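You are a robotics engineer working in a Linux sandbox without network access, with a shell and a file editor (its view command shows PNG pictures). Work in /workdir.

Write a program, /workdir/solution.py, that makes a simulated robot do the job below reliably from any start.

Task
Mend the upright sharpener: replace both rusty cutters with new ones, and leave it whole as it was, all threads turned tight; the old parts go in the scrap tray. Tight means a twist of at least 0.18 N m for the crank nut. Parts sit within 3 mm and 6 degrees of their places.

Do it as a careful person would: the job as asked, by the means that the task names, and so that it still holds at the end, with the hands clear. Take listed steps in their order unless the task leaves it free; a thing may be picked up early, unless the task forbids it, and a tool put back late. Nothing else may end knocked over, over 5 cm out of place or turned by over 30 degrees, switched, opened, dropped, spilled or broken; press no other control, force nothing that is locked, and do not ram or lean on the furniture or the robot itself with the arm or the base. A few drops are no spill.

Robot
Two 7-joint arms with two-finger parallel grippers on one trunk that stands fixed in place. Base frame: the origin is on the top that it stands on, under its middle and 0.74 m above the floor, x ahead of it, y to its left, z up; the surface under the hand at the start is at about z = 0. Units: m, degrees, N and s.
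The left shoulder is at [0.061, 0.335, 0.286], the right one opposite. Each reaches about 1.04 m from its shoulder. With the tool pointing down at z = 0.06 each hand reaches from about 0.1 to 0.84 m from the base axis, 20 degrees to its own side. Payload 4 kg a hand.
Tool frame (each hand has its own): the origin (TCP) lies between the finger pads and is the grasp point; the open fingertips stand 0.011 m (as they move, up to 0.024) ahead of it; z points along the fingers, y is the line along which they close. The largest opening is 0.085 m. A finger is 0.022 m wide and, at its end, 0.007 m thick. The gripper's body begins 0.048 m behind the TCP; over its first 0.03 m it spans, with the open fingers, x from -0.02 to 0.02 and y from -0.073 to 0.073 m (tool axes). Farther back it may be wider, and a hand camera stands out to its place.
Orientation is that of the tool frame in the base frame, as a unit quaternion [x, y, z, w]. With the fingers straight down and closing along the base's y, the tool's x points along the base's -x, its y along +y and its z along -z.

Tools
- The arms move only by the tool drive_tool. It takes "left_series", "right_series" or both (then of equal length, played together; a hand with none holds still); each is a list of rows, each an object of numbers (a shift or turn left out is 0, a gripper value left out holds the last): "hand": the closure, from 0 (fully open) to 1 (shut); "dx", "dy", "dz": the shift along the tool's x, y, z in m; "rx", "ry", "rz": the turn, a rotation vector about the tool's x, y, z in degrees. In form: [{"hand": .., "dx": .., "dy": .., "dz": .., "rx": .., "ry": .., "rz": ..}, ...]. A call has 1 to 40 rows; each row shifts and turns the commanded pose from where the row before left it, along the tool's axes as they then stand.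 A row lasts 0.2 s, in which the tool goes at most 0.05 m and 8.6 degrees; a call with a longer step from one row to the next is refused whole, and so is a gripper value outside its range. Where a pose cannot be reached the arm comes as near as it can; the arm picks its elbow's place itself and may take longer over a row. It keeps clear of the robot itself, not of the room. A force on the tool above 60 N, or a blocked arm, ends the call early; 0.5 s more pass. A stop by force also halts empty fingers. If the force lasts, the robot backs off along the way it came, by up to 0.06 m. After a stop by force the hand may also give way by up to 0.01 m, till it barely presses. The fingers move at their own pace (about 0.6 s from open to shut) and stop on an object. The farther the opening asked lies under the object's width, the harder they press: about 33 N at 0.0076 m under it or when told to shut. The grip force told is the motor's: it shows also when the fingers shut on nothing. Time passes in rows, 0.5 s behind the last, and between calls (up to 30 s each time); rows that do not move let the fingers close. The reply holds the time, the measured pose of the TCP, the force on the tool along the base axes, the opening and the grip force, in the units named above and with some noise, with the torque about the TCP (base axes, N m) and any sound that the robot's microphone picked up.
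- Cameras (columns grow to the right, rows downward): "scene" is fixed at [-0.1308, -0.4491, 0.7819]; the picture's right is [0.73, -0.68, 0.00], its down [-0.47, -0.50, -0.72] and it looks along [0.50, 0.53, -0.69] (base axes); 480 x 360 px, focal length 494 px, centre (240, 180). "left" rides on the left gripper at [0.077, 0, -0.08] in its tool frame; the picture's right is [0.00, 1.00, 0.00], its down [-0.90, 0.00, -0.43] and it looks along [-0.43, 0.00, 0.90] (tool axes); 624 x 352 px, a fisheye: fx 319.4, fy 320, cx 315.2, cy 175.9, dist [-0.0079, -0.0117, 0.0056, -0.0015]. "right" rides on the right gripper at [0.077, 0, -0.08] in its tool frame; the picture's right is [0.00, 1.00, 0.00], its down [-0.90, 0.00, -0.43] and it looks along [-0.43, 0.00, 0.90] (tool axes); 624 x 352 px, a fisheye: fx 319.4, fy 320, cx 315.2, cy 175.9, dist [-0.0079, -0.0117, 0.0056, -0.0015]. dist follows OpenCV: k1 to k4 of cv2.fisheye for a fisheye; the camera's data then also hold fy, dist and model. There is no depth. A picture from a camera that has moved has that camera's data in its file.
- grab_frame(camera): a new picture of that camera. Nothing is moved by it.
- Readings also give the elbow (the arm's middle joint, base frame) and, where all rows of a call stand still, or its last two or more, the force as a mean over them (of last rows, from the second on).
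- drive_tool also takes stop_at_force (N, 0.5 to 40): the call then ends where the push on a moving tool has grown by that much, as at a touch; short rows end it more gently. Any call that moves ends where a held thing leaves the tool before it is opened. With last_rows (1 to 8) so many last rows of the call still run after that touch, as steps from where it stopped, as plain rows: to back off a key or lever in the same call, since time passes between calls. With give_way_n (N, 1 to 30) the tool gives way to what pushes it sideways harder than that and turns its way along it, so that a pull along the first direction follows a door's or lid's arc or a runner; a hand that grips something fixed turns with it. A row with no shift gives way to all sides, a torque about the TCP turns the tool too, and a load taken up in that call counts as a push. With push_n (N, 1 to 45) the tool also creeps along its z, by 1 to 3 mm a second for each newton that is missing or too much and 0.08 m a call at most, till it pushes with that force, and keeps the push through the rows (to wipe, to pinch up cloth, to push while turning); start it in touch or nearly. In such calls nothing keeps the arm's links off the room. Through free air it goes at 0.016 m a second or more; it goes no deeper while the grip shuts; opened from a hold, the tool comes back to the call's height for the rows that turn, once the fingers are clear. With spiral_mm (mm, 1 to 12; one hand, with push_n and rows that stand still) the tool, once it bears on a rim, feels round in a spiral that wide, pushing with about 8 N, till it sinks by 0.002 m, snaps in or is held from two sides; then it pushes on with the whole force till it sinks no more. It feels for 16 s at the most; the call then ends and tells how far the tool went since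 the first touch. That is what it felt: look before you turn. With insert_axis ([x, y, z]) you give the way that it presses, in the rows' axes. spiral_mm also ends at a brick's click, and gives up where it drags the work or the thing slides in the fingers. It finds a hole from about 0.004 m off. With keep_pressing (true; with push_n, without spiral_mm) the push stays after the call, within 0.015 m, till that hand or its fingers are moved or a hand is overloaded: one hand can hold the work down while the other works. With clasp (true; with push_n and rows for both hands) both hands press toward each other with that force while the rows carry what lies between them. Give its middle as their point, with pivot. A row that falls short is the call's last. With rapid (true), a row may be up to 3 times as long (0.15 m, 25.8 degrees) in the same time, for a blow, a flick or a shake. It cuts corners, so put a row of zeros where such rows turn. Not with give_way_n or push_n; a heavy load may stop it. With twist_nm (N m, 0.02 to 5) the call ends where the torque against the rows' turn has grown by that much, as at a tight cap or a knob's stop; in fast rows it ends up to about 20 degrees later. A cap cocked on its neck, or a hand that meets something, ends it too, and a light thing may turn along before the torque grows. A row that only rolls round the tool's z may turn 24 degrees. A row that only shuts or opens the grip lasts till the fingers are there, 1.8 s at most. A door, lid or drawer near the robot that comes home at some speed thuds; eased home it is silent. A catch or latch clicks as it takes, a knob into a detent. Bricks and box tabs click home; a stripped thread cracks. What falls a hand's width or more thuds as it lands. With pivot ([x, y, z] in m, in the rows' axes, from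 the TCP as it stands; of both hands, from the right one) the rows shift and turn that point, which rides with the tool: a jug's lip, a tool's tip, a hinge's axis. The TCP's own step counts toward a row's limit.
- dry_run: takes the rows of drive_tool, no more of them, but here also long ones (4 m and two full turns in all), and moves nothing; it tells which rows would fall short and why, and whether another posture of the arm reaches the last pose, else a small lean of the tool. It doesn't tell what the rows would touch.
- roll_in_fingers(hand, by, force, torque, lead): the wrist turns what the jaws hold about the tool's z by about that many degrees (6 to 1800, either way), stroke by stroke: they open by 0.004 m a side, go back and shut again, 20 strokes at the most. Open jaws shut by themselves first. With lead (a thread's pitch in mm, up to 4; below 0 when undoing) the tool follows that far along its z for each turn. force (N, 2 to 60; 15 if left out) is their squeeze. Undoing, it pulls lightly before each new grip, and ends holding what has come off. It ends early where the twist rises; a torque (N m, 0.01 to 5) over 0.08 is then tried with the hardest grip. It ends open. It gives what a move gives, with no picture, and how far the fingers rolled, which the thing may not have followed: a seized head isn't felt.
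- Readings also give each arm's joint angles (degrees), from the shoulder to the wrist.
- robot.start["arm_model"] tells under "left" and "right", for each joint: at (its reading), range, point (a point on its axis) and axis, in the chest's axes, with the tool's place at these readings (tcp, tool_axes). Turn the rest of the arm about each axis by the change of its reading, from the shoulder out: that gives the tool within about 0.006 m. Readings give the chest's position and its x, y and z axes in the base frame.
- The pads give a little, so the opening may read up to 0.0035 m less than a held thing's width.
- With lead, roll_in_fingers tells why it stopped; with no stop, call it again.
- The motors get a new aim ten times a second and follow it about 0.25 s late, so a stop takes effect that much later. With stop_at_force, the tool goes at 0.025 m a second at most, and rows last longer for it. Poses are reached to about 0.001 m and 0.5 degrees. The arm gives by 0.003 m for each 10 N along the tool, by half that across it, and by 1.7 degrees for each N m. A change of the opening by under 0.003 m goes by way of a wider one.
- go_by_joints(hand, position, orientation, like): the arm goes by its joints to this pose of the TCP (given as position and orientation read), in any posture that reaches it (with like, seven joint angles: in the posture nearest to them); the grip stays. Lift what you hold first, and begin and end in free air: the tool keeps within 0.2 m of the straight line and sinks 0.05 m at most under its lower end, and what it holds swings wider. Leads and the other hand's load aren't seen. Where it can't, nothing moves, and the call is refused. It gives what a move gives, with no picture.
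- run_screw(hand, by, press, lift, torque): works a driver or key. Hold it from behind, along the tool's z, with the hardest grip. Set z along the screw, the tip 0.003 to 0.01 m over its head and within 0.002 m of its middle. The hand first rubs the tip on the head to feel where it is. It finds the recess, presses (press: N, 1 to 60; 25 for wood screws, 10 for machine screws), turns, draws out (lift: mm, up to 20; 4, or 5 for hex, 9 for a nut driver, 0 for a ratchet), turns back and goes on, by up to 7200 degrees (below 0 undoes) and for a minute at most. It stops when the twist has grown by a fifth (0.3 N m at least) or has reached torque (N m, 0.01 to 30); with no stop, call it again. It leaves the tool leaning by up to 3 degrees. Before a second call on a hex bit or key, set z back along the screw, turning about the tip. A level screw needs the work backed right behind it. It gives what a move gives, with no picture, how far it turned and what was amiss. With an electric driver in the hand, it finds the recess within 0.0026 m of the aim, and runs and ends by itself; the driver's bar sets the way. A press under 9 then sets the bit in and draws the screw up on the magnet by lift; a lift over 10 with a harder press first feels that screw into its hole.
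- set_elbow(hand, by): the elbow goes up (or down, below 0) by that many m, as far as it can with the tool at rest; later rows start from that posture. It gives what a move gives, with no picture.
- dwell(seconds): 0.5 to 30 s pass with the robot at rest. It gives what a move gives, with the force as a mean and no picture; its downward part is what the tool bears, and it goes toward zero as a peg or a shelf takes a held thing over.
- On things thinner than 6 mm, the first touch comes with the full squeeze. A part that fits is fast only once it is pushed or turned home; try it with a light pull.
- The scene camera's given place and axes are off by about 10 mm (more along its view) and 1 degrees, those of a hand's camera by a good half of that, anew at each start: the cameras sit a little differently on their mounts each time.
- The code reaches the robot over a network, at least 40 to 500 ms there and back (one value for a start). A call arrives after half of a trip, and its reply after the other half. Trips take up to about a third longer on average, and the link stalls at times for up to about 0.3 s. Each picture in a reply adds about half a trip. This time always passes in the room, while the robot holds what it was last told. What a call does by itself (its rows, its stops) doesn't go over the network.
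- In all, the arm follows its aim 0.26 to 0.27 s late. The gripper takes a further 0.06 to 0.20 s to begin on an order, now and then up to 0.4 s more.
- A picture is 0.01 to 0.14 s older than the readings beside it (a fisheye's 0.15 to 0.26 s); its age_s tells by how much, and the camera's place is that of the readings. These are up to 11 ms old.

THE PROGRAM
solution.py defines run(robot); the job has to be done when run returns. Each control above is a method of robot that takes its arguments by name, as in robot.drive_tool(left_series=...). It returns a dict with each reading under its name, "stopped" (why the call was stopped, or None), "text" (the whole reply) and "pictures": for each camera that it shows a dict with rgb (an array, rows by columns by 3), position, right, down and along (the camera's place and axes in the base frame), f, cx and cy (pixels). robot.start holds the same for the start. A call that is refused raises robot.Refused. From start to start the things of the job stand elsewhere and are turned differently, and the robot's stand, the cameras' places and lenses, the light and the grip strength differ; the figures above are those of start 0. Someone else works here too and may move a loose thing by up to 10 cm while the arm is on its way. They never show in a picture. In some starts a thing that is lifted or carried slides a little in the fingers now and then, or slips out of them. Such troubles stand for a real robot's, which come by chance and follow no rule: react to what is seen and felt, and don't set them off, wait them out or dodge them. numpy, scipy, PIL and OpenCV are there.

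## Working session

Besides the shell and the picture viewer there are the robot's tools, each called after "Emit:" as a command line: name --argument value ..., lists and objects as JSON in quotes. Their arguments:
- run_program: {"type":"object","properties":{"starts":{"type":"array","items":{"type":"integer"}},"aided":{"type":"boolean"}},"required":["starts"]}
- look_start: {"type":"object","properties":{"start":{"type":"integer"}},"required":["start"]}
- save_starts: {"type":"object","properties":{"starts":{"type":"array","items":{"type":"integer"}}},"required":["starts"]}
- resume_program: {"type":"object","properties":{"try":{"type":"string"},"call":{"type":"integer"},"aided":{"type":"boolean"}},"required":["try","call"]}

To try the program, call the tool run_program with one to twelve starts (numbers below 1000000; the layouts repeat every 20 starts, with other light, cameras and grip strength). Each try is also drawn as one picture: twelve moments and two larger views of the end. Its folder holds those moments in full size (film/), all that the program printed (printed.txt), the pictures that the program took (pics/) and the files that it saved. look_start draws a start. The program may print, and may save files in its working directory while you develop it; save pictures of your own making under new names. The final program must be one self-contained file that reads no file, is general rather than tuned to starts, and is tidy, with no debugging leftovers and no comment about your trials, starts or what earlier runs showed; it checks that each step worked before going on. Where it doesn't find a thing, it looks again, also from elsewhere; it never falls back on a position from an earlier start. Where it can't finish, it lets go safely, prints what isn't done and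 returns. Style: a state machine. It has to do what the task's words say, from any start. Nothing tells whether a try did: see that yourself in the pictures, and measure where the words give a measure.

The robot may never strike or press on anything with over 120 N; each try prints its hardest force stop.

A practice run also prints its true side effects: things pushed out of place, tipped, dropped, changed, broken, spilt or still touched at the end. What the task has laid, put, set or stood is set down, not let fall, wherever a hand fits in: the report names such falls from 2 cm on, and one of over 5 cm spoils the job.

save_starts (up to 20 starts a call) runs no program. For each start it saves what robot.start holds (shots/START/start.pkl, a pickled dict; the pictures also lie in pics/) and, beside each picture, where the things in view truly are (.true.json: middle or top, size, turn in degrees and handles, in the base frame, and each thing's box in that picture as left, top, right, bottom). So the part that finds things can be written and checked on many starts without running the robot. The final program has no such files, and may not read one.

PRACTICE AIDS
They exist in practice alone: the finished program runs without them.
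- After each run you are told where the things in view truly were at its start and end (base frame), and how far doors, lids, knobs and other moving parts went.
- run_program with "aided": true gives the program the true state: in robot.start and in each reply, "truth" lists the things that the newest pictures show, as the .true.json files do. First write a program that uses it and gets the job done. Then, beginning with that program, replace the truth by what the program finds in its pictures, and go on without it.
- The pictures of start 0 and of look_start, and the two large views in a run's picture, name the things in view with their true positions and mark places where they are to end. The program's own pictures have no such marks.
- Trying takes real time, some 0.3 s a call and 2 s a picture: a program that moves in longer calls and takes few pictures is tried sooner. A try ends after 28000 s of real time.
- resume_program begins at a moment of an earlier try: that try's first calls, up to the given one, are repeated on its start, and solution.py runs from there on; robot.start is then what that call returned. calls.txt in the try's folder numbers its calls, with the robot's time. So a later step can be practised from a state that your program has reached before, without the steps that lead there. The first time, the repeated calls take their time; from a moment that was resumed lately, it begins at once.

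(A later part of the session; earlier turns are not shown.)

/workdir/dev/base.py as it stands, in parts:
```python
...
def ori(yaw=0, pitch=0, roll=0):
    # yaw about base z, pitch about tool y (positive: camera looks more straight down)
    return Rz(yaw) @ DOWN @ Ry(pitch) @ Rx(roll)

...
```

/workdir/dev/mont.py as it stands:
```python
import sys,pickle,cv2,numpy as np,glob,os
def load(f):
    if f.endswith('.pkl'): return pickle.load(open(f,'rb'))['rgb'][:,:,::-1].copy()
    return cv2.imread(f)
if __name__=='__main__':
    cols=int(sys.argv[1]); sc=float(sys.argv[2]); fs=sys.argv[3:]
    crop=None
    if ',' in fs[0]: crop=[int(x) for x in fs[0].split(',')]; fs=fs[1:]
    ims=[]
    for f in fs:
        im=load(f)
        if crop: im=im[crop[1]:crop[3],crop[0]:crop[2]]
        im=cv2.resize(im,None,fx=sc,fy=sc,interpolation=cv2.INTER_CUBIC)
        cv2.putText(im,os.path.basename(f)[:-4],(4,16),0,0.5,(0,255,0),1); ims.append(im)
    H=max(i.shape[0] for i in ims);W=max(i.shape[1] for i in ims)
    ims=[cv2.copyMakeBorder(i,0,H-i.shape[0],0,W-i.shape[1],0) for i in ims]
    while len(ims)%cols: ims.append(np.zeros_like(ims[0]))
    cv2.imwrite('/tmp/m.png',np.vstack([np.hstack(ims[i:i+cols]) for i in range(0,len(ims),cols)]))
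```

```bash
cd /workdir/dev
cat > kin.py <<'EOF'
exec(open('base.py').read())
S=np.array([0.061,-0.335,0.286])
def unit(v): return v/np.linalg.norm(v)
def joints(p,R,sw=0):
    W=np.array(p)-0.3096*R[:,2]; d=np.linalg.norm(W-S); u=(W-S)/d
    a=(0.421**2-0.314**2+d*d)/(2*d); h2=0.421**2-a*a
    if h2<0: return None
    up=unit(np.array([0,0,1.])-u[2]*u); side=np.cross(up,u)
    E=S+a*u+math.sqrt(h2)*(up*math.cos(math.radians(sw))+side*math.sin(math.radians(sw)))
    f=(W-E)/0.314; g=(E-S)/0.421
    j4=math.degrees(math.acos(f@g)); j6=math.degrees(math.acos(f@R[:,2])); j7=-math.degrees(math.atan2(f@R[:,1],f@R[:,0]))
    lean=math.degrees(math.asin(g[:2]@unit(u[:2])))
    return np.round([lean,j4,j6,j7]),np.round(E,3)
if __name__=='__main__':
    print(joints([0.3286,-0.0366,0.1695],ori(90)),'true 22.1,107.4,50.9,-143.4 [0.1862,-0.2371,0.6745]')
    CAM=np.array([0.077,0,-0.08])
    for cam,yaw,pitch in [((0.30,-0.25,0.32),-40,20),((0.33,-0.13,0.34),-75,5),((0.27,-0.05,0.35),-10,15),((0.23,0.10,0.35),0,15),((0.28,0.22,0.34),-30,15)]:
        R=ori(yaw,pitch); p=cam-R@CAM; print(np.round(p,3),joints(p,R))
    for p in [(0.28,-0.12,0.17),(0.33,-0.17,0.17),(0.28,-0.12,0.09),(0.18,-0.097,0.05),(0.18,-0.097,0.17),(0.309,0.266,0.05),(0.309,0.266,0.17)]: print(p,joints(p,ori(-90)))
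EOF
python3 kin.py
```

```text
(array([ 22., 107.,  51., 138.]), array([ 0.166, -0.218,  0.677])) true 22.1,107.4,50.9,-143.4 [0.1862,-0.2371,0.6745]
[ 0.334 -0.279  0.218] (array([  14.,  112.,   70., -148.]), array([ 0.162, -0.338,  0.695]))
[ 0.348 -0.197  0.254] (array([  5., 112.,  62., -87.]), array([ 0.094, -0.323,  0.706]))
[ 0.323 -0.059  0.253] (array([  20.,   94.,   76., -136.]), array([ 0.175, -0.247,  0.682]))
[0.284 0.1   0.253] (array([  33.,   73.,   83., -127.]), array([ 0.192, -0.147,  0.64 ]))
[0.326 0.193 0.243] (array([ 42.,  58.,  81., -97.]), array([ 0.221, -0.102,  0.598]))
(0.28, -0.12, 0.17) (array([ 11., 123.,  46., -46.]), array([ 0.12 , -0.277,  0.699]))
(0.33, -0.17, 0.17) (array([ 12., 122.,  46., -58.]), array([ 0.137, -0.288,  0.697]))
(0.28, -0.12, 0.09) (array([ 22., 130.,  28., -46.]), array([ 0.174, -0.224,  0.676]))
(0.18, -0.097, 0.05) (array([ 26., 139.,  15., -27.]), array([ 0.144, -0.168,  0.663]))
(0.18, -0.097, 0.17) (array([  6., 129.,  44., -27.]), array([ 0.082, -0.293,  0.704]))
(0.309, 0.266, 0.05) (array([ 60.,  55.,  65., -22.]), array([0.201, 0.004, 0.494]))
(0.309, 0.266, 0.17) (array([ 54.,  46.,  80., -22.]), array([ 0.191, -0.02 ,  0.533]))
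```

```bash
cd /workdir/dev && cat > p1_arm.py <<'EOF'
# ---------------------------------------------------------------- geometry

UP = np.array([0.0, 0.0, 1.0])
TOOL_DOWN = np.diag([-1.0, 1.0, -1.0])


def turn(axis, degrees):
    return Rotation.from_euler(axis, degrees, degrees=True).as_matrix()


def tool_axes(yaw, pitch=0.0):
    """Fingers down; the camera is behind the heading `yaw`, and `pitch` swings it over the TCP."""
    return turn("z", yaw) @ TOOL_DOWN @ turn("y", pitch)


def heading(yaw):
    return np.array([math.cos(math.radians(yaw)), math.sin(math.radians(yaw)), 0.0])


def bearing(v):
    return math.degrees(math.atan2(v[1], v[0]))


def wrap(angle, period=360.0):
    return (angle + period / 2) % period - period / 2


def unit(v):
    return v / (np.linalg.norm(v, axis=-1, keepdims=True) + 1e-12)


def at_height(p, z):
    return np.array([p[0], p[1], z], float)


def flat_distance(a, b):
    return float(np.hypot(a[0] - b[0], a[1] - b[1]))


class Trouble(Exception):
    """A step did not work out."""


# ---------------------------------------------------------------- the arm

class Arm:
    """One arm. It keeps track of its commanded pose, from which all rows start."""

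    def __init__(self, robot, side):
        self.robot, self.side, self.reply = robot, side, robot.start
        model = robot.start["arm_model"][side]
        self.shoulder = np.array(robot.start["chest position"]) + model["point"][0]
        self.shoulder[2] += model["point"][1][2] - model["point"][0][2]
        self.yaw = self.pitch = 0.0
        self.adopt_reading()

    def reading(self, name):
        return self.reply[f"{self.side}_{name}"]

    @property
    def position(self):
        return np.array(self.reading("position"), float)

    @property
    def axes(self):
        return Rotation.from_quat(self.reading("orientation")).as_matrix()

    @property
    def force(self):
        return np.array(self.reading("contact_force"), float)

    @property
    def opening(self):
        return self.reading("grip_width")

    def adopt_reading(self):
        self.aim, self.aim_axes = self.position, self.axes
        self.yaw += wrap(bearing(self.aim_axes[:, 1]) - 90 - self.yaw)
        self.pitch = math.degrees(math.asin(np.clip(self.aim_axes[2, 0], -1, 1)))

    def wound(self, yaw, p):
        """The value of `yaw`, give or take whole turns, that the last joint can hold at p."""
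        middle = bearing(np.asarray(p) - self.shoulder) - 180
        return middle + wrap(yaw - middle)

    def drive(self, rows, **options):
        self.reply = self.robot.drive_tool(**{f"{self.side}_series": rows}, **options)
        return self.reply["stopped"]

    def rows_along(self, waypoints, step, swing):
        """Rows through (position, yaw, pitch) waypoints, from the commanded pose on."""
        rows, p, axes = [], self.aim, self.aim_axes
        last = np.r_[self.aim, self.yaw, self.pitch]
        for position, yaw, pitch in waypoints:
            goal = np.r_[position, yaw, pitch]
            gap = goal - last
            count = max(1, math.ceil(max(np.linalg.norm(gap[:3]) / step, np.hypot(*gap[3:]) / swing) - 1e-6))
            for pose in np.linspace(last, goal, count + 1)[1:]:
                new_axes = tool_axes(pose[3], pose[4])
                shift = axes.T @ (pose[:3] - p)
                twist = Rotation.from_matrix(axes.T @ new_axes).as_rotvec(degrees=True)
                pieces = max(1, math.ceil(np.linalg.norm(twist) / 8.55))
                values = map(float, np.r_[shift, twist] / pieces)
                rows += [dict(zip(("dx", "dy", "dz", "rx", "ry", "rz"), values))] * pieces
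                p, axes = pose[:3], new_axes
            last = goal
        return rows

    def follow(self, waypoints, opening=None, step=0.045, swing=8.3, **options):
        """Go through the waypoints. Returns why it was stopped, or None on arrival."""
        rows = self.rows_along(waypoints, step, swing)
        if opening is not None:
            rows[0] = dict(rows[0], hand=closure(opening))
        stopped = None
        while rows and not stopped:
            stopped, rows = self.drive(rows[:40], **options), rows[40:]
        position, self.yaw, self.pitch = waypoints[-1]
        miss = self.position - position
        axes = tool_axes(self.yaw, self.pitch)
        skew = Rotation.from_matrix(axes.T @ self.axes).as_rotvec()
        if stopped or np.linalg.norm(miss) > 0.004 or np.linalg.norm(skew) > 0.03:
            self.yaw = self.wound(self.yaw, self.position)
            self.adopt_reading()
            return stopped or "fell short"
        self.aim = position + 0.25 * miss
        self.aim_axes = axes @ Rotation.from_rotvec(0.25 * skew).as_matrix()
        return None

    def move(self, position, yaw=None, pitch=None, **options):
        yaw = self.yaw if yaw is None else yaw
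        pitch = self.pitch if pitch is None else pitch
        return self.follow([(np.array(position, float), yaw, pitch)], **options)

    def set_opening(self, opening):
        self.drive([{"hand": closure(opening)}])
        return self.opening


def closure(opening):
    return float(np.clip(1 - opening / MAX_OPENING, 0, 1))
EOF
cat > hooks0.py <<'EOF'
import math, pickle, time
import numpy as np, cv2
from scipy.spatial.transform import Rotation
MAX_OPENING=0.0855
EOF
cat > c1.py <<'EOF'
CAM=np.array([0.077,0,-0.08])
def run(robot):
    A=Arm(robot,'right'); L=Arm(robot,'left')
    allt=list(robot.start['truth']); pics={}
    def truth(n): return [t for t in allt if t['name']==n and 'centre' in t]
    def chk(r,tag):
        if r: print(tag,r,A.reply['right_joint angles'])
    chk(L.follow([(at_height(L.aim,max(L.aim[2],0.33)),0,0),(np.array([0.38,0.56,0.34]),100,0)]),'park')
    def look(tag):
        r=robot.grab_frame(camera='right'); pic=dict(r['pictures']['right']); pic.update(tcp=A.position,R=A.axes,width=A.opening,truth=r['truth']); allt.extend(r['truth'])
        pickle.dump(pic,open(f'v_{tag}.pkl','wb'))
    def view(tag,cam,yaw,pitch):
        chk(A.move(np.array(cam)-tool_axes(yaw,pitch)@CAM,yaw,pitch),tag); look(tag)
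    chk(A.move([0.36,-0.27,0.33],-40,0,opening=0),'first'); look('s5')
    for i,(cam,yaw,pitch) in enumerate([((0.30,-0.25,0.33),-40,20),((0.32,-0.12,0.34),-75,10),((0.27,-0.05,0.35),-10,15),((0.23,0.10,0.35),0,15),((0.28,0.22,0.34),-30,15)]): view('s%d'%i,cam,yaw,pitch)
    c=at_height(truth('crank nut')[0]['centre'],0)
    A.move(c+[0,0,0.2],-10,0,opening=0.045)
    for i,yaw in enumerate([-10,-90,-180,-270]):
        chk(A.move(c+[0,0,0.17],yaw,0),'c'); look('c%d'%i)
    view('c4',c+[0,0,0.27],-180,20)
    cs=sorted({tuple(t['centre']) for t in truth('new cutter')})
    for k,q in enumerate(cs[:2]):
        q=at_height(q,0)
        y=-90 if q[1]<0.15 else -45
        chk(A.move(q+[0,0,0.17],y,0),'na'); look('n%da'%k)
        view('n%db'%k,q+[0,0,0.27],y,20)
        if flat_distance(q,c)>0.135 and q[0]<0.39:
            chk(A.follow([(q+[0,0,0.17],y+30,0),(q+[0,0,0.085],y+30,0)]),'nc'); look('n%dc'%k); A.move(q+[0,0,0.17])
    pickle.dump(allt,open('truth.pkl','wb'))
EOF
cat hooks0.py p1_arm.py c1.py > ../solution.py
```

```text
(no output)
```

Emit:
run_program --starts '[1,2,9,14]' --aided true

```text
start 1: the program ran to its end; ended at 30 s after 35 calls; force stops 0; side effects: none; picture: runs/012_start1/film.png
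truly, at the start (base frame, m): new cutter middle [0.352, -0.139, 0.021], turned 73.0 degrees; new cutter middle [0.345, 0.172, 0.009], turned 86.0 degrees; bell housing middle [0.33, -0.02, 0.068], turned -90.0 degrees; crank middle [0.33, -0.047, 0.118], turned -90.0 degrees; crank nut middle [0.33, -0.02, 0.123], turned -90.0 degrees; scrap tray top [0.27, -0.265, 0.004], turned -90.0 degrees; leaflet middle [0.555, -0.055, 0.133], turned -95.0 degrees; scrap tray middle [0.27, -0.265, 0.015], turned -90.0 degrees; cutter board middle [0.393, 0.173, 0.012], turned -80.0 degrees; eraser plug middle [0.347, 0.323, 0.019], turned -90.0 degrees; eraser plug middle [0.389, 0.323, 0.019], turned -90.0 degrees; eraser plug middle [0.305, 0.323, 0.019], turned -90.0 degrees; eraser plug middle [0.263, 0.323, 0.019], turned -90.0 degrees; eraser plug middle [0.221, 0.323, 0.019], turned -90.0 degrees; tip board middle [0.305, 0.345, 0.006], turned -90.0 degrees; ferrule middle [0.347, 0.367, 0.017], turned -90.0 degrees
truly, at the end (base frame, m): new cutter middle [0.352, -0.139, 0.021], turned 73.0 degrees; new cutter middle [0.345, 0.172, 0.009], turned 86.0 degrees; bell housing middle [0.33, -0.02, 0.068], turned -90.0 degrees; crank middle [0.33, -0.047, 0.118], turned -90.0 degrees; crank nut middle [0.33, -0.02, 0.123], turned -90.0 degrees; scrap tray top [0.27, -0.265, 0.004], turned -90.0 degrees; scrap tray middle [0.27, -0.265, 0.015], turned -90.0 degrees; leaflet middle [0.555, -0.055, 0.133], turned -95.0 degrees; leaflet middle [0.589, 0.57, 0.133], turned -90.0 degrees; jumbo pencil middle [0.389, 0.79, 0.077], turned -40.0 degrees; jumbo pencil middle [0.347, 0.79, 0.077], turned -90.0 degrees; jumbo pencil middle [0.305, 0.79, 0.077], turned 10.0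 degrees; jumbo pencil middle [0.263, 0.79, 0.077], turned -15.0 degrees; ferrule middle [0.389, 0.367, 0.017], turned -90.0 degrees; ferrule middle [0.347, 0.367, 0.017], turned -90.0 degrees; ferrule middle [0.305, 0.367, 0.017], turned -90.0 degrees
s3 fell short [175.2, -52.0, 88.4, 92.9, 37.2, 87.5, 84.3]
s4 fell short [175.3, -48.5, 93.0, 92.7, 33.7, 84.9, 88.3]
c fell short [175.4, -48.9, 92.4, 97.4, 39.7, 81.6, 83.1]
c fell short [175.3, -46.4, 96.1, 106.5, 46.7, 70.7, 26.8]
c fell short [175.3, -47.6, 94.3, 107.9, 49.7, 71.4, -0.4]
c fell short [175.3, -49.5, 91.7, 109.4, 53.5, 73.5, -40.7]
c4 fell short [175.6, -41.8, 95.1, 116.9, 55.4, 63.1, -66.3]
na fell short [175.1, -48.4, 88.8, 116.4, 60.1, 69.2, -68.0]
n0b fell short [175.3, -46.9, 90.6, 115.9, 59.4, 67.1, -62.6]
nc fell short [175.4, -47.3, 90.5, 115.5, 59.5, 67.3, -61.6]

start 2: the program ran to its end; ended at 53 s after 35 calls; force stops 0; side effects: none; picture: runs/012_start2/film.png
truly, at the start (base frame, m): new cutter middle [0.183, 0.246, 0.021], turned 118.0 degrees; new cutter middle [0.354, -0.048, 0.009], turned 4.0 degrees; bell housing middle [0.33, 0.03, 0.068], turned -90.0 degrees; crank middle [0.33, 0.003, 0.118], turned -90.0 degrees; crank nut middle [0.33, 0.03, 0.123], turned -90.0 degrees; scrap tray top [0.27, -0.215, 0.004], turned -90.0 degrees; leaflet middle [0.578, 0.084, 0.133], turned -79.0 degrees; scrap tray middle [0.27, -0.215, 0.015], turned -90.0 degrees; cutter board middle [0.27, 0.2, 0.012], turned -90.0 degrees; eraser plug middle [0.347, 0.373, 0.019], turned -90.0 degrees; eraser plug middle [0.389, 0.373, 0.019], turned -90.0 degrees; eraser plug middle [0.305, 0.373, 0.019], turned -90.0 degrees; eraser plug middle [0.263, 0.373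, 0.019], turned -90.0 degrees
truly, at the end (base frame, m): new cutter middle [0.183, 0.246, 0.021], turned 118.0 degrees; new cutter middle [0.354, -0.048, 0.009], turned 4.0 degrees; bell housing middle [0.33, 0.03, 0.068], turned -90.0 degrees; crank middle [0.33, 0.003, 0.118], turned -90.0 degrees; crank nut middle [0.33, 0.03, 0.123], turned -90.0 degrees; scrap tray top [0.27, -0.215, 0.004], turned -90.0 degrees; scrap tray middle [0.27, -0.215, 0.015], turned -90.0 degrees; leaflet middle [0.578, 0.084, 0.133], turned -79.0 degrees; leaflet middle [0.589, 0.62, 0.133], turned -90.0 degrees; cutter board middle [0.27, 0.2, 0.012], turned -90.0 degrees; ferrule middle [0.389, 0.417, 0.017], turned -90.0 degrees; ferrule middle [0.347, 0.417, 0.017], turned -90.0 degrees; ferrule middle [0.305, 0.417, 0.017], turned -90.0 degrees; eraser plug middle [0.389, 0.373, 0.019], turned -90.0 degrees; ferrule middle [0.263, 0.417, 0.017], turned -90.0 degrees; eraser plug middle [0.347, 0.373, 0.019], turned -90.0 degrees
na fell short [75.6, 43.2, -2.9, 68.4, 1.7, 68.0, 51.5]
nc fell short [69.2, 44.4, -12.9, 67.0, 6.3, 68.9, 79.8]

start 9: the program ran to its end; ended at 34 s after 32 calls; force stops 0; side effects: none; picture: runs/012_start9/film.png
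truly, at the start (base frame, m): new cutter middle [0.18, -0.097, 0.021], turned 76.0 degrees; new cutter middle [0.173, 0.006, 0.009], turned 3.0 degrees; bell housing middle [0.28, -0.07, 0.068], turned -90.0 degrees; crank middle [0.28, -0.097, 0.118], turned -90.0 degrees; crank nut middle [0.28, -0.07, 0.123], turned -90.0 degrees; scrap tray top [0.22, -0.315, 0.004], turned -90.0 degrees; leaflet middle [0.475, -0.164, 0.133], turned -84.0 degrees; eraser plug middle [0.339, 0.273, 0.019], turned -90.0 degrees; scrap tray middle [0.22, -0.315, 0.015], turned -90.0 degrees
truly, at the end (base frame, m): new cutter middle [0.18, -0.097, 0.021], turned 76.0 degrees; new cutter middle [0.173, 0.006, 0.009], turned 3.0 degrees; bell housing middle [0.28, -0.07, 0.068], turned -90.0 degrees; crank middle [0.28, -0.097, 0.118], turned -90.0 degrees; crank nut middle [0.28, -0.07, 0.123], turned -90.0 degrees; scrap tray top [0.22, -0.315, 0.004], turned -90.0 degrees; cutter board middle [0.147, 0.08, 0.012], turned -84.0 degrees; leaflet middle [0.475, -0.164, 0.133], turned -84.0 degrees; leaflet middle [0.539, 0.52, 0.133], turned -90.0 degrees; scrap tray middle [0.22, -0.315, 0.015], turned -90.0 degrees; eraser plug middle [0.213, 0.273, 0.019], turned -90.0 degrees; eraser plug middle [0.171, 0.273, 0.019], turned -90.0 degrees; eraser plug middle [0.255, 0.273, 0.019], turned -90.0 degrees; eraser plug middle [0.297, 0.273, 0.019], turned -90.0 degrees; eraser plug middle [0.339, 0.273, 0.019], turned -90.0 degrees; tip board middle [0.255, 0.295, 0.006], turned -90.0 degrees
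s1 fell short [63.2, 63.3, 123.9, 116.8, -48.9, 117.4, -175.4]
s3 fell short [88.3, 60.3, 105.1, 91.4, -58.0, 117.3, -175.5]
s4 fell short [88.3, 60.3, 105.1, 91.4, -58.2, 117.3, -175.7]
c fell short [94.0, 82.1, 127.9, 119.4, -62.1, 117.4, -175.3]
c fell short [93.9, 82.0, 127.9, 119.4, -62.1, 117.5, -175.6]
c fell short [93.8, 81.9, 127.8, 119.5, -61.9, 117.3, -175.3]
c4 fell short [107.2, 59.1, 101.2, 113.7, -48.0, 88.8, -100.8]
na fell short [107.1, 59.2, 101.3, 113.8, -48.0, 88.8, -100.9]
n0b fell short [97.8, 72.1, 117.3, 123.5, -58.5, 117.3, -175.1]
na fell short [97.9, 72.2, 117.7, 124.1, -58.3, 117.1, -175.5]
n1b fell short [97.8, 72.1, 118.1, 124.8, -57.8, 116.9, -175.5]

start 14: the program ran to its end; ended at 45 s after 35 calls; force stops 0; side effects: none; picture: runs/012_start14/film.png
truly, at the start (base frame, m): new cutter middle [0.296, 0.061, 0.009], turned -175.0 degrees; new cutter middle [0.356, 0.18, 0.021], turned -165.0 degrees; bell housing middle [0.33, -0.02, 0.068], turned -90.0 degrees; crank middle [0.33, -0.047, 0.118], turned -90.0 degrees; crank nut middle [0.33, -0.02, 0.123], turned -90.0 degrees; scrap tray top [0.27, -0.265, 0.004], turned -90.0 degrees; scrap tray middle [0.27, -0.265, 0.015], turned -90.0 degrees; leaflet middle [0.566, 0.018, 0.133], turned -73.0 degrees; cutter board middle [0.27, 0.15, 0.012], turned -90.0 degrees
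truly, at the end (base frame, m): new cutter middle [0.296, 0.061, 0.009], turned -175.0 degrees; new cutter middle [0.356, 0.18, 0.021], turned -165.0 degrees; bell housing middle [0.33, -0.02, 0.068], turned -90.0 degrees; crank middle [0.33, -0.047, 0.118], turned -90.0 degrees; crank nut middle [0.33, -0.02, 0.123], turned -90.0 degrees; scrap tray top [0.27, -0.265, 0.004], turned -90.0 degrees; cutter board middle [0.27, 0.15, 0.012], turned -90.0 degrees; eraser plug middle [0.347, 0.323, 0.019], turned -90.0 degrees; eraser plug middle [0.389, 0.323, 0.019], turned -90.0 degrees; eraser plug middle [0.305, 0.323, 0.019], turned -90.0 degrees; eraser plug middle [0.263, 0.323, 0.019], turned -90.0 degrees; tip board middle [0.305, 0.345, 0.006], turned -90.0 degrees; ferrule middle [0.347, 0.367, 0.017], turned -90.0 degrees; ferrule middle [0.389, 0.367, 0.017], turned -90.0 degrees; ferrule middle [0.305, 0.367, 0.017], turned -90.0 degrees; eraser plug middle [0.221, 0.323, 0.019], turned -90.0 degrees
```

```bash
cd /workdir; python3 dev/mont.py 3 1 runs/012_start2/v_{s5,s0,s1,s2,s3,s4,c0,c2,c4,n0b,n1a,n1b}.pkl
```

```text
(no output)
```

View /tmp/m.png

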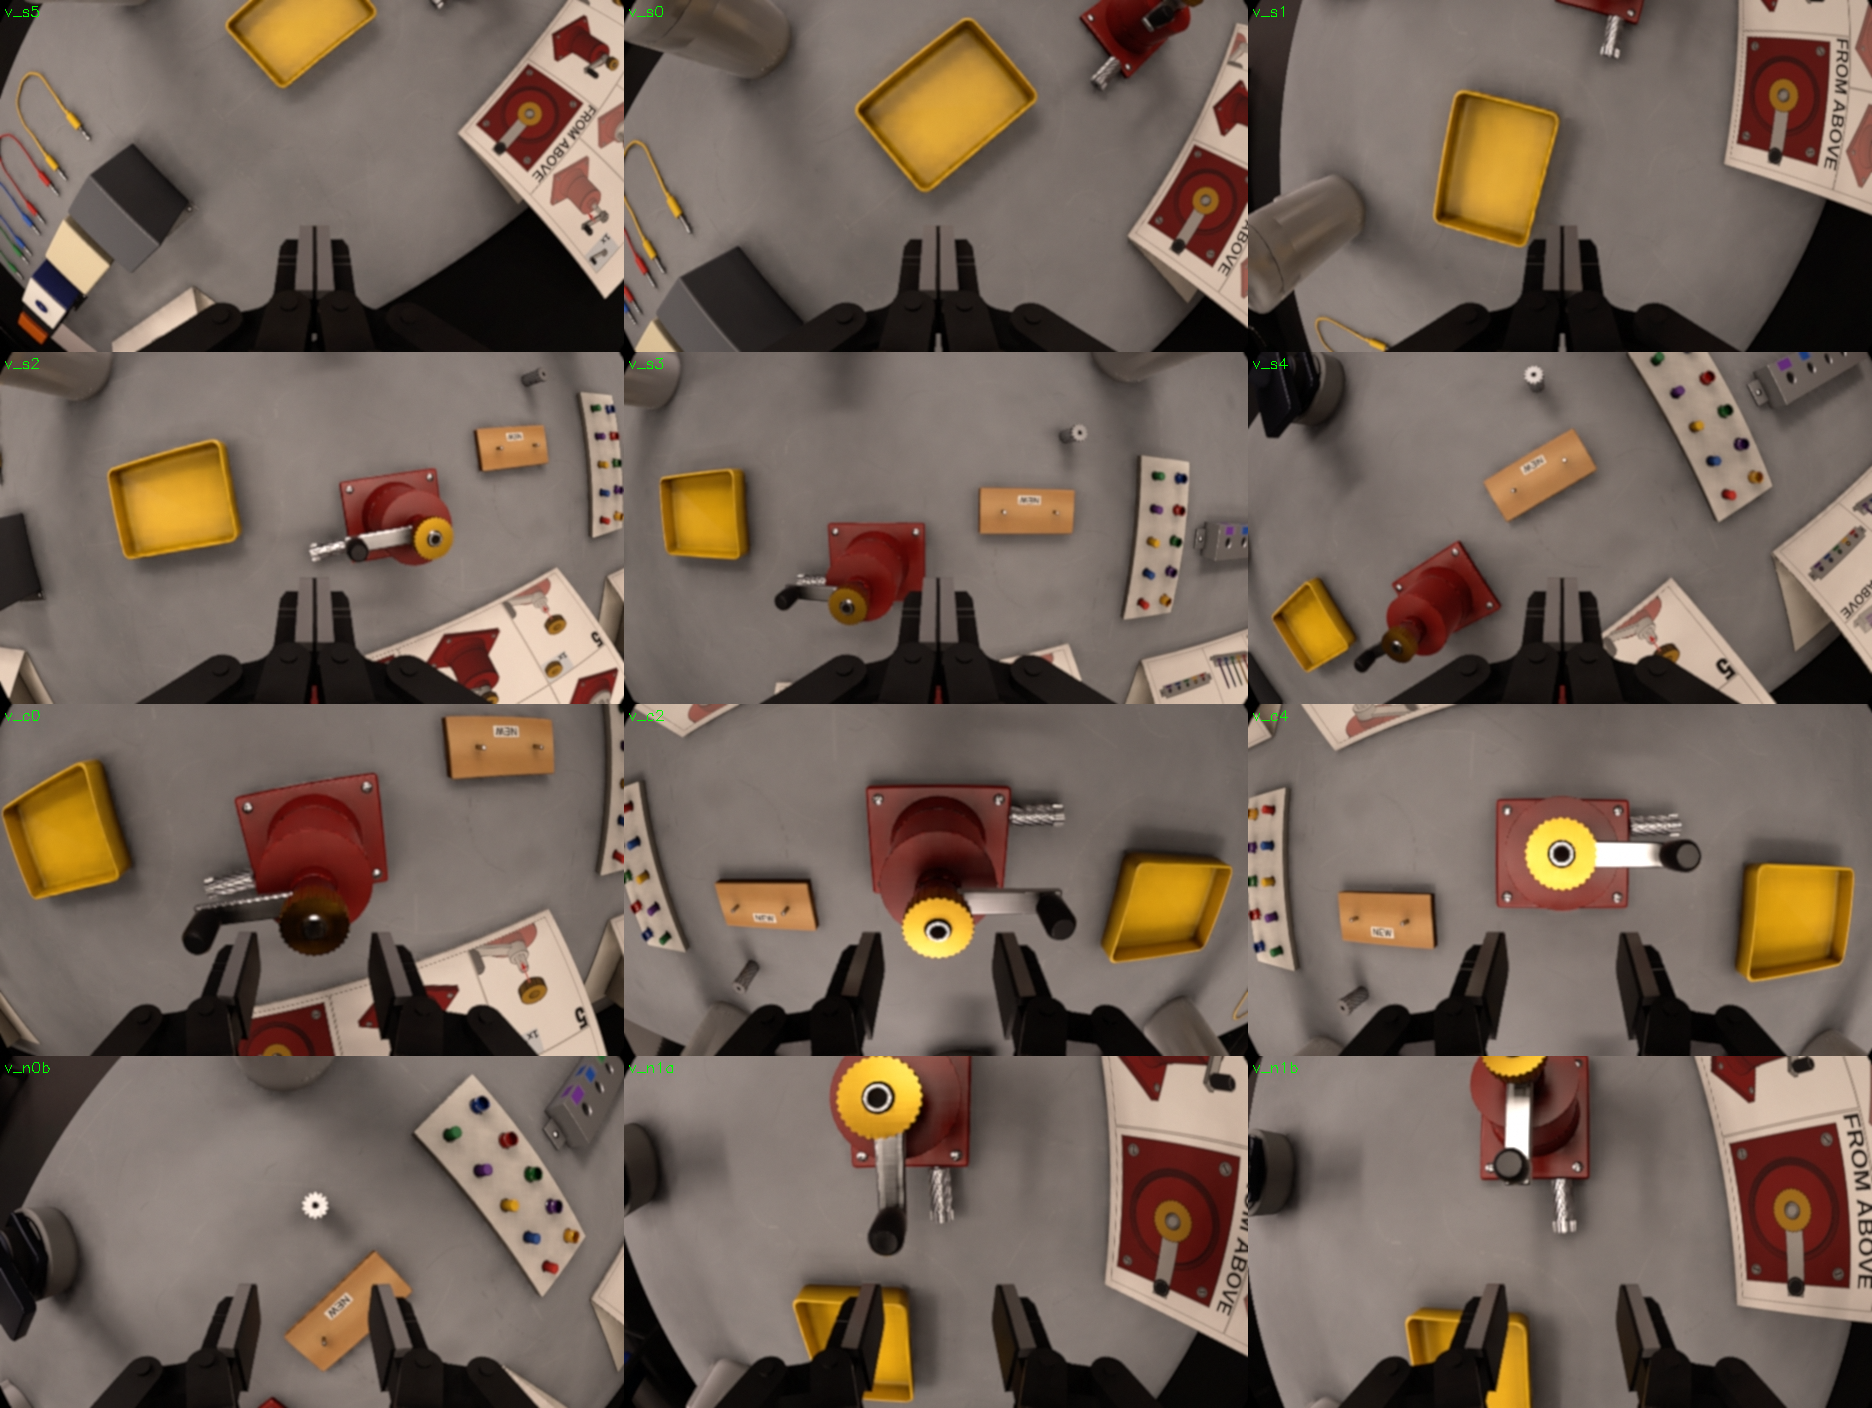

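```bash
cd /workdir; python3 -c "
import pickle
for s in range(20):
    d=pickle.load(open(f'shots/{s}/start.pkl','rb'))
    print(s,[round(x) for x in d['left_joint angles']],[round(x) for x in d['right_joint angles']],d['right_orientation'])
"
cd dev; cat > c2.py <<'EOF'
def run(robot):
    A=Arm(robot,'right'); L=Arm(robot,'left')
    def ex(r): return ' | '.join(x for x in r['text'].split('\n') if not x.startswith(('left_','right_','chest','clock')) and 'joints allow' not in x)
    def show(tag,B=A): print(tag,B.position,round(B.yaw),[round(x) for x in B.reading('joint angles')],ex(B.reply))
    def joints(B,p,yaw,like):
        B.reply=robot.go_by_joints(hand=B.side,position=p,orientation=list(Rotation.from_matrix(tool_axes(yaw)).as_quat()),like=like); B.yaw=yaw; B.adopt_reading(); show('gbj',B)
    joints(L,[0.40,0.58,0.30],125,[-35,20,0,85,0,75,90])
    joints(A,[0.42,-0.30,0.30],-85,[5,15,0,95,0,70,90])
    for p in [(0.183,0.246),(0.175,0.223),(0.231,0.256),(0.309,0.266),(0.162,0.013),(0.175,0.082)]:
        A.move([0.3,0.1,0.18],-130)
        for yaw in (-130,-60,0,-200):
            A.move([*p,0.18],yaw); show(p)
            r=robot.dry_run(right_series=[{'dz':0.07},{'dz':0.085}]); print('     dry',r['text'])
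EOF
cat hooks0.py p1_arm.py c2.py > ../solution.py
```

```text
0 [15, 8, -24, 84, 3, 89, 141] [-49, 21, -88, 90, 21, 89, 141] [0.001, 1.0, 0.0, 0.001]
1 [22, 12, -21, 86, 4, 83, 138] [124, -33, 73, 98, 31, 92, 128] [0.001, 1.0, 0.0, 0.001]
2 [15, 5, -20, 86, 2, 90, 145] [18, 8, -21, 85, 3, 87, 141] [0.0, 1.0, 0.0, 0.0]
3 [23, 14, -22, 84, 5, 83, 135] [-36, 20, -74, 89, 19, 85, 141] [0.0, 1.0, 0.0, 0.0]
4 [14, 6, -22, 81, 2, 93, 143] [-30, 18, -65, 90, 16, 83, 144] [0.0, 1.0, 0.001, 0.001]
5 [13, 3, -20, 83, 1, 94, 147] [-15, 18, -52, 84, 14, 85, 143] [0.0, 1.0, 0.0, 0.0]
6 [17, 11, -24, 87, 4, 83, 138] [-44, 17, -78, 89, 17, 87, 146] [0.0, 1.0, 0.0, 0.001]
7 [38, 45, 4, 35, -2, 100, 144] [22, 12, 55, 88, -10, 85, -146] [0.0, 1.0, 0.0, 0.0]
8 [33, 44, -10, 38, 7, 98, 141] [6, 6, 32, 82, -3, 93, -154] [0.0, 1.0, 0.0, 0.0]
9 [29, 43, -17, 48, 11, 91, 139] [21, 29, 59, 78, -25, 86, -145] [0.0, 1.0, 0.0, 0.001]
10 [-3, 4, -18, 94, 1, 82, 165] [36, 6, 1, 79, 0, 95, 145] [0.0, 1.0, 0.0, 0.0]
11 [23, 27, -24, 59, 10, 96, 137] [115, -31, 71, 104, 30, 88, 132] [0.001, 1.0, 0.0, 0.0]
12 [12, 4, -23, 83, 2, 93, 146] [14, 3, -19, 86, 1, 90, 147] [0.0, 1.0, 0.0, 0.0]
13 [-18, 23, -61, 87, 20, 82, 136] [-33, 34, -76, 83, 33, 88, 138] [0.001, 1.0, 0.0, 0.0]
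14 [31, 11, -10, 73, 2, 96, 140] [-28, 18, -64, 90, 16, 82, 143] [0.0, 1.0, 0.001, 0.001]
15 [-22, 23, -50, 82, 18, 83, 153] [-11, 19, -49, 84, 14, 83, 142] [0.0, 1.0, 0.0, 0.0]
16 [32, 27, -10, 60, 4, 93, 139] [1, 5, 28, 100, -2, 76, -153] [0.0, 1.0, 0.0, 0.0]
17 [38, 44, 3, 40, -2, 97, 144] [7, 9, 37, 81, -5, 92, -150] [0.0, 1.0, 0.0, 0.0]
18 [27, 42, -18, 50, 12, 90, 139] [26, 15, 60, 80, -13, 92, -147] [0.0, 1.0, 0.0, 0.001]
19 [-38, 25, -80, 95, 25, 81, 135] [-8, 17, -44, 82, 12, 85, 144] [0.0, 1.0, 0.0, 0.0]
```

Emit:
run_program --starts '[9]'

```text
start 9: the program ran to its end; ended at 106 s after 56 calls; force stops 0; side effects: none; picture: runs/013_start9/film.png
truly, at the start (base frame, m): new cutter middle [0.18, -0.097, 0.021], turned 76.0 degrees; new cutter middle [0.173, 0.006, 0.009], turned 3.0 degrees; bell housing middle [0.28, -0.07, 0.068], turned -90.0 degrees; crank middle [0.28, -0.097, 0.118], turned -90.0 degrees; crank nut middle [0.28, -0.07, 0.123], turned -90.0 degrees; scrap tray top [0.22, -0.315, 0.004], turned -90.0 degrees; leaflet middle [0.475, -0.164, 0.133], turned -84.0 degrees; eraser plug middle [0.339, 0.273, 0.019], turned -90.0 degrees; scrap tray middle [0.22, -0.315, 0.015], turned -90.0 degrees
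truly, at the end (base frame, m): new cutter middle [0.18, -0.097, 0.021], turned 76.0 degrees; new cutter middle [0.173, 0.006, 0.009], turned 3.0 degrees; bell housing middle [0.28, -0.07, 0.068], turned -90.0 degrees; crank middle [0.28, -0.097, 0.118], turned -90.0 degrees; crank nut middle [0.28, -0.07, 0.123], turned -90.0 degrees; scrap tray top [0.22, -0.315, 0.004], turned -90.0 degrees; cutter board middle [0.147, 0.08, 0.012], turned -84.0 degrees; eraser plug middle [0.171, 0.273, 0.019], turned -90.0 degrees; eraser plug middle [0.213, 0.273, 0.019], turned -90.0 degrees; leaflet middle [0.539, 0.52, 0.133], turned -90.0 degrees; eraser plug middle [0.255, 0.273, 0.019], turned -90.0 degrees; eraser plug middle [0.297, 0.273, 0.019], turned -90.0 degrees; ferrule middle [0.171, 0.317, 0.017], turned -90.0 degrees; tip board middle [0.255, 0.295, 0.006], turned -90.0 degrees; ferrule middle [0.213, 0.317, 0.017], turned -90.0 degrees; ferrule middle [0.255, 0.317, 0.017], turned -90.0 degrees
    dry right hand would fall short: row 1, 2 (row 1: the arm would meet the other arm; short by 0.06 m and 0.0 degrees; another posture of the arm reaches the last pose)
(0.183, 0.246) [0.183  0.2464 0.1803] -200 [85, 44, 15, 65, -11, 72, -90] 
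     dry every row is in reach
(0.175, 0.223) [0.1773 0.2234 0.1801] -130 [77, 41, -1, 71, 1, 69, -28] 
     dry every row is in reach
(0.175, 0.223) [0.175  0.2234 0.1807] -63 [69, 42, -18, 71, 13, 69, 30] 
     dry every row is in reach
(0.175, 0.223) [0.1751 0.2233 0.1806] -62 [69, 42, -18, 71, 13, 69, 31] right hand out of reach, approached as far as the arm can: row 1 (row 1: the arm would meet the other arm; short by 0.0 m and 7.0 degrees)
     dry every row is in reach
(0.175, 0.223) [0.1743 0.2233 0.1811] -200 [87, 41, 16, 72, -11, 69, -90] 
     dry every row is in reach
(0.231, 0.256) [0.2309 0.2567 0.1795] -130 [73, 47, -2, 58, 2, 75, -24] 
     dry every row is in reach
(0.231, 0.256) [0.2313 0.2565 0.1797] -60 [66, 48, -16, 58, 12, 75, 39] 
     dry every row is in reach
(0.231, 0.256) [0.2312 0.2561 0.1802] 0 [61, 50, -30, 58, 23, 77, 93] 
     dry every row is in reach
(0.231, 0.256) [0.2307 0.2563 0.1805] -200 [80, 47, 14, 59, -10, 75, -87] 
     dry every row is in reach
(0.309, 0.266) [0.3092 0.266  0.1804] -130 [67, 53, -1, 46, 1, 81, -18] 
     dry every row is in reach
(0.309, 0.266) [0.3092 0.2661 0.1799] -60 [62, 54, -15, 46, 12, 81, 47] 
     dry every row is in reach
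(0.309, 0.266) [0.3092 0.2661 0.1802] 0 [58, 56, -27, 45, 22, 83, 103] 
     dry every row is in reach
(0.309, 0.266) [0.3083 0.2663 0.1802] -200 [71, 53, 11, 47, -9, 81, -83] 
     dry every row is in reach
(0.162, 0.013) [0.1623 0.0132 0.1803] -130 [68, 16, -7, 114, 3, 50, -26] 
     dry every row is in reach
(0.162, 0.013) [0.1618 0.0129 0.18  ] -60 [55, 18, -23, 113, 9, 51, 38] 
     dry every row is in reach
(0.162, 0.013) [0.162  0.0131 0.1801] 0 [45, 20, -36, 113, 14, 52, 92] 
     dry every row is in reach
(0.162, 0.013) [0.1618 0.0128 0.1803] -200 [79, 16, 7, 114, -2, 50, -91] 
     dry every row is in reach
(0.175, 0.082) [0.1751 0.0822 0.1803] -130 [69, 24, -8, 101, 4, 55, -28] 
     dry every row is in reach
(0.175, 0.082) [0.1748 0.0821 0.1804] -60 [56, 26, -26, 100, 14, 56, 33] 
     dry every row is in reach
(0.175, 0.082) [0.1748 0.0821 0.1801] 0 [47, 30, -41, 100, 22, 58, 85] 
     dry every row is in reach
(0.175, 0.082) [0.1748 0.0825 0.1805] -200 [80, 24, 8, 101, -4, 55, -91] 
     dry every row is in reach
```

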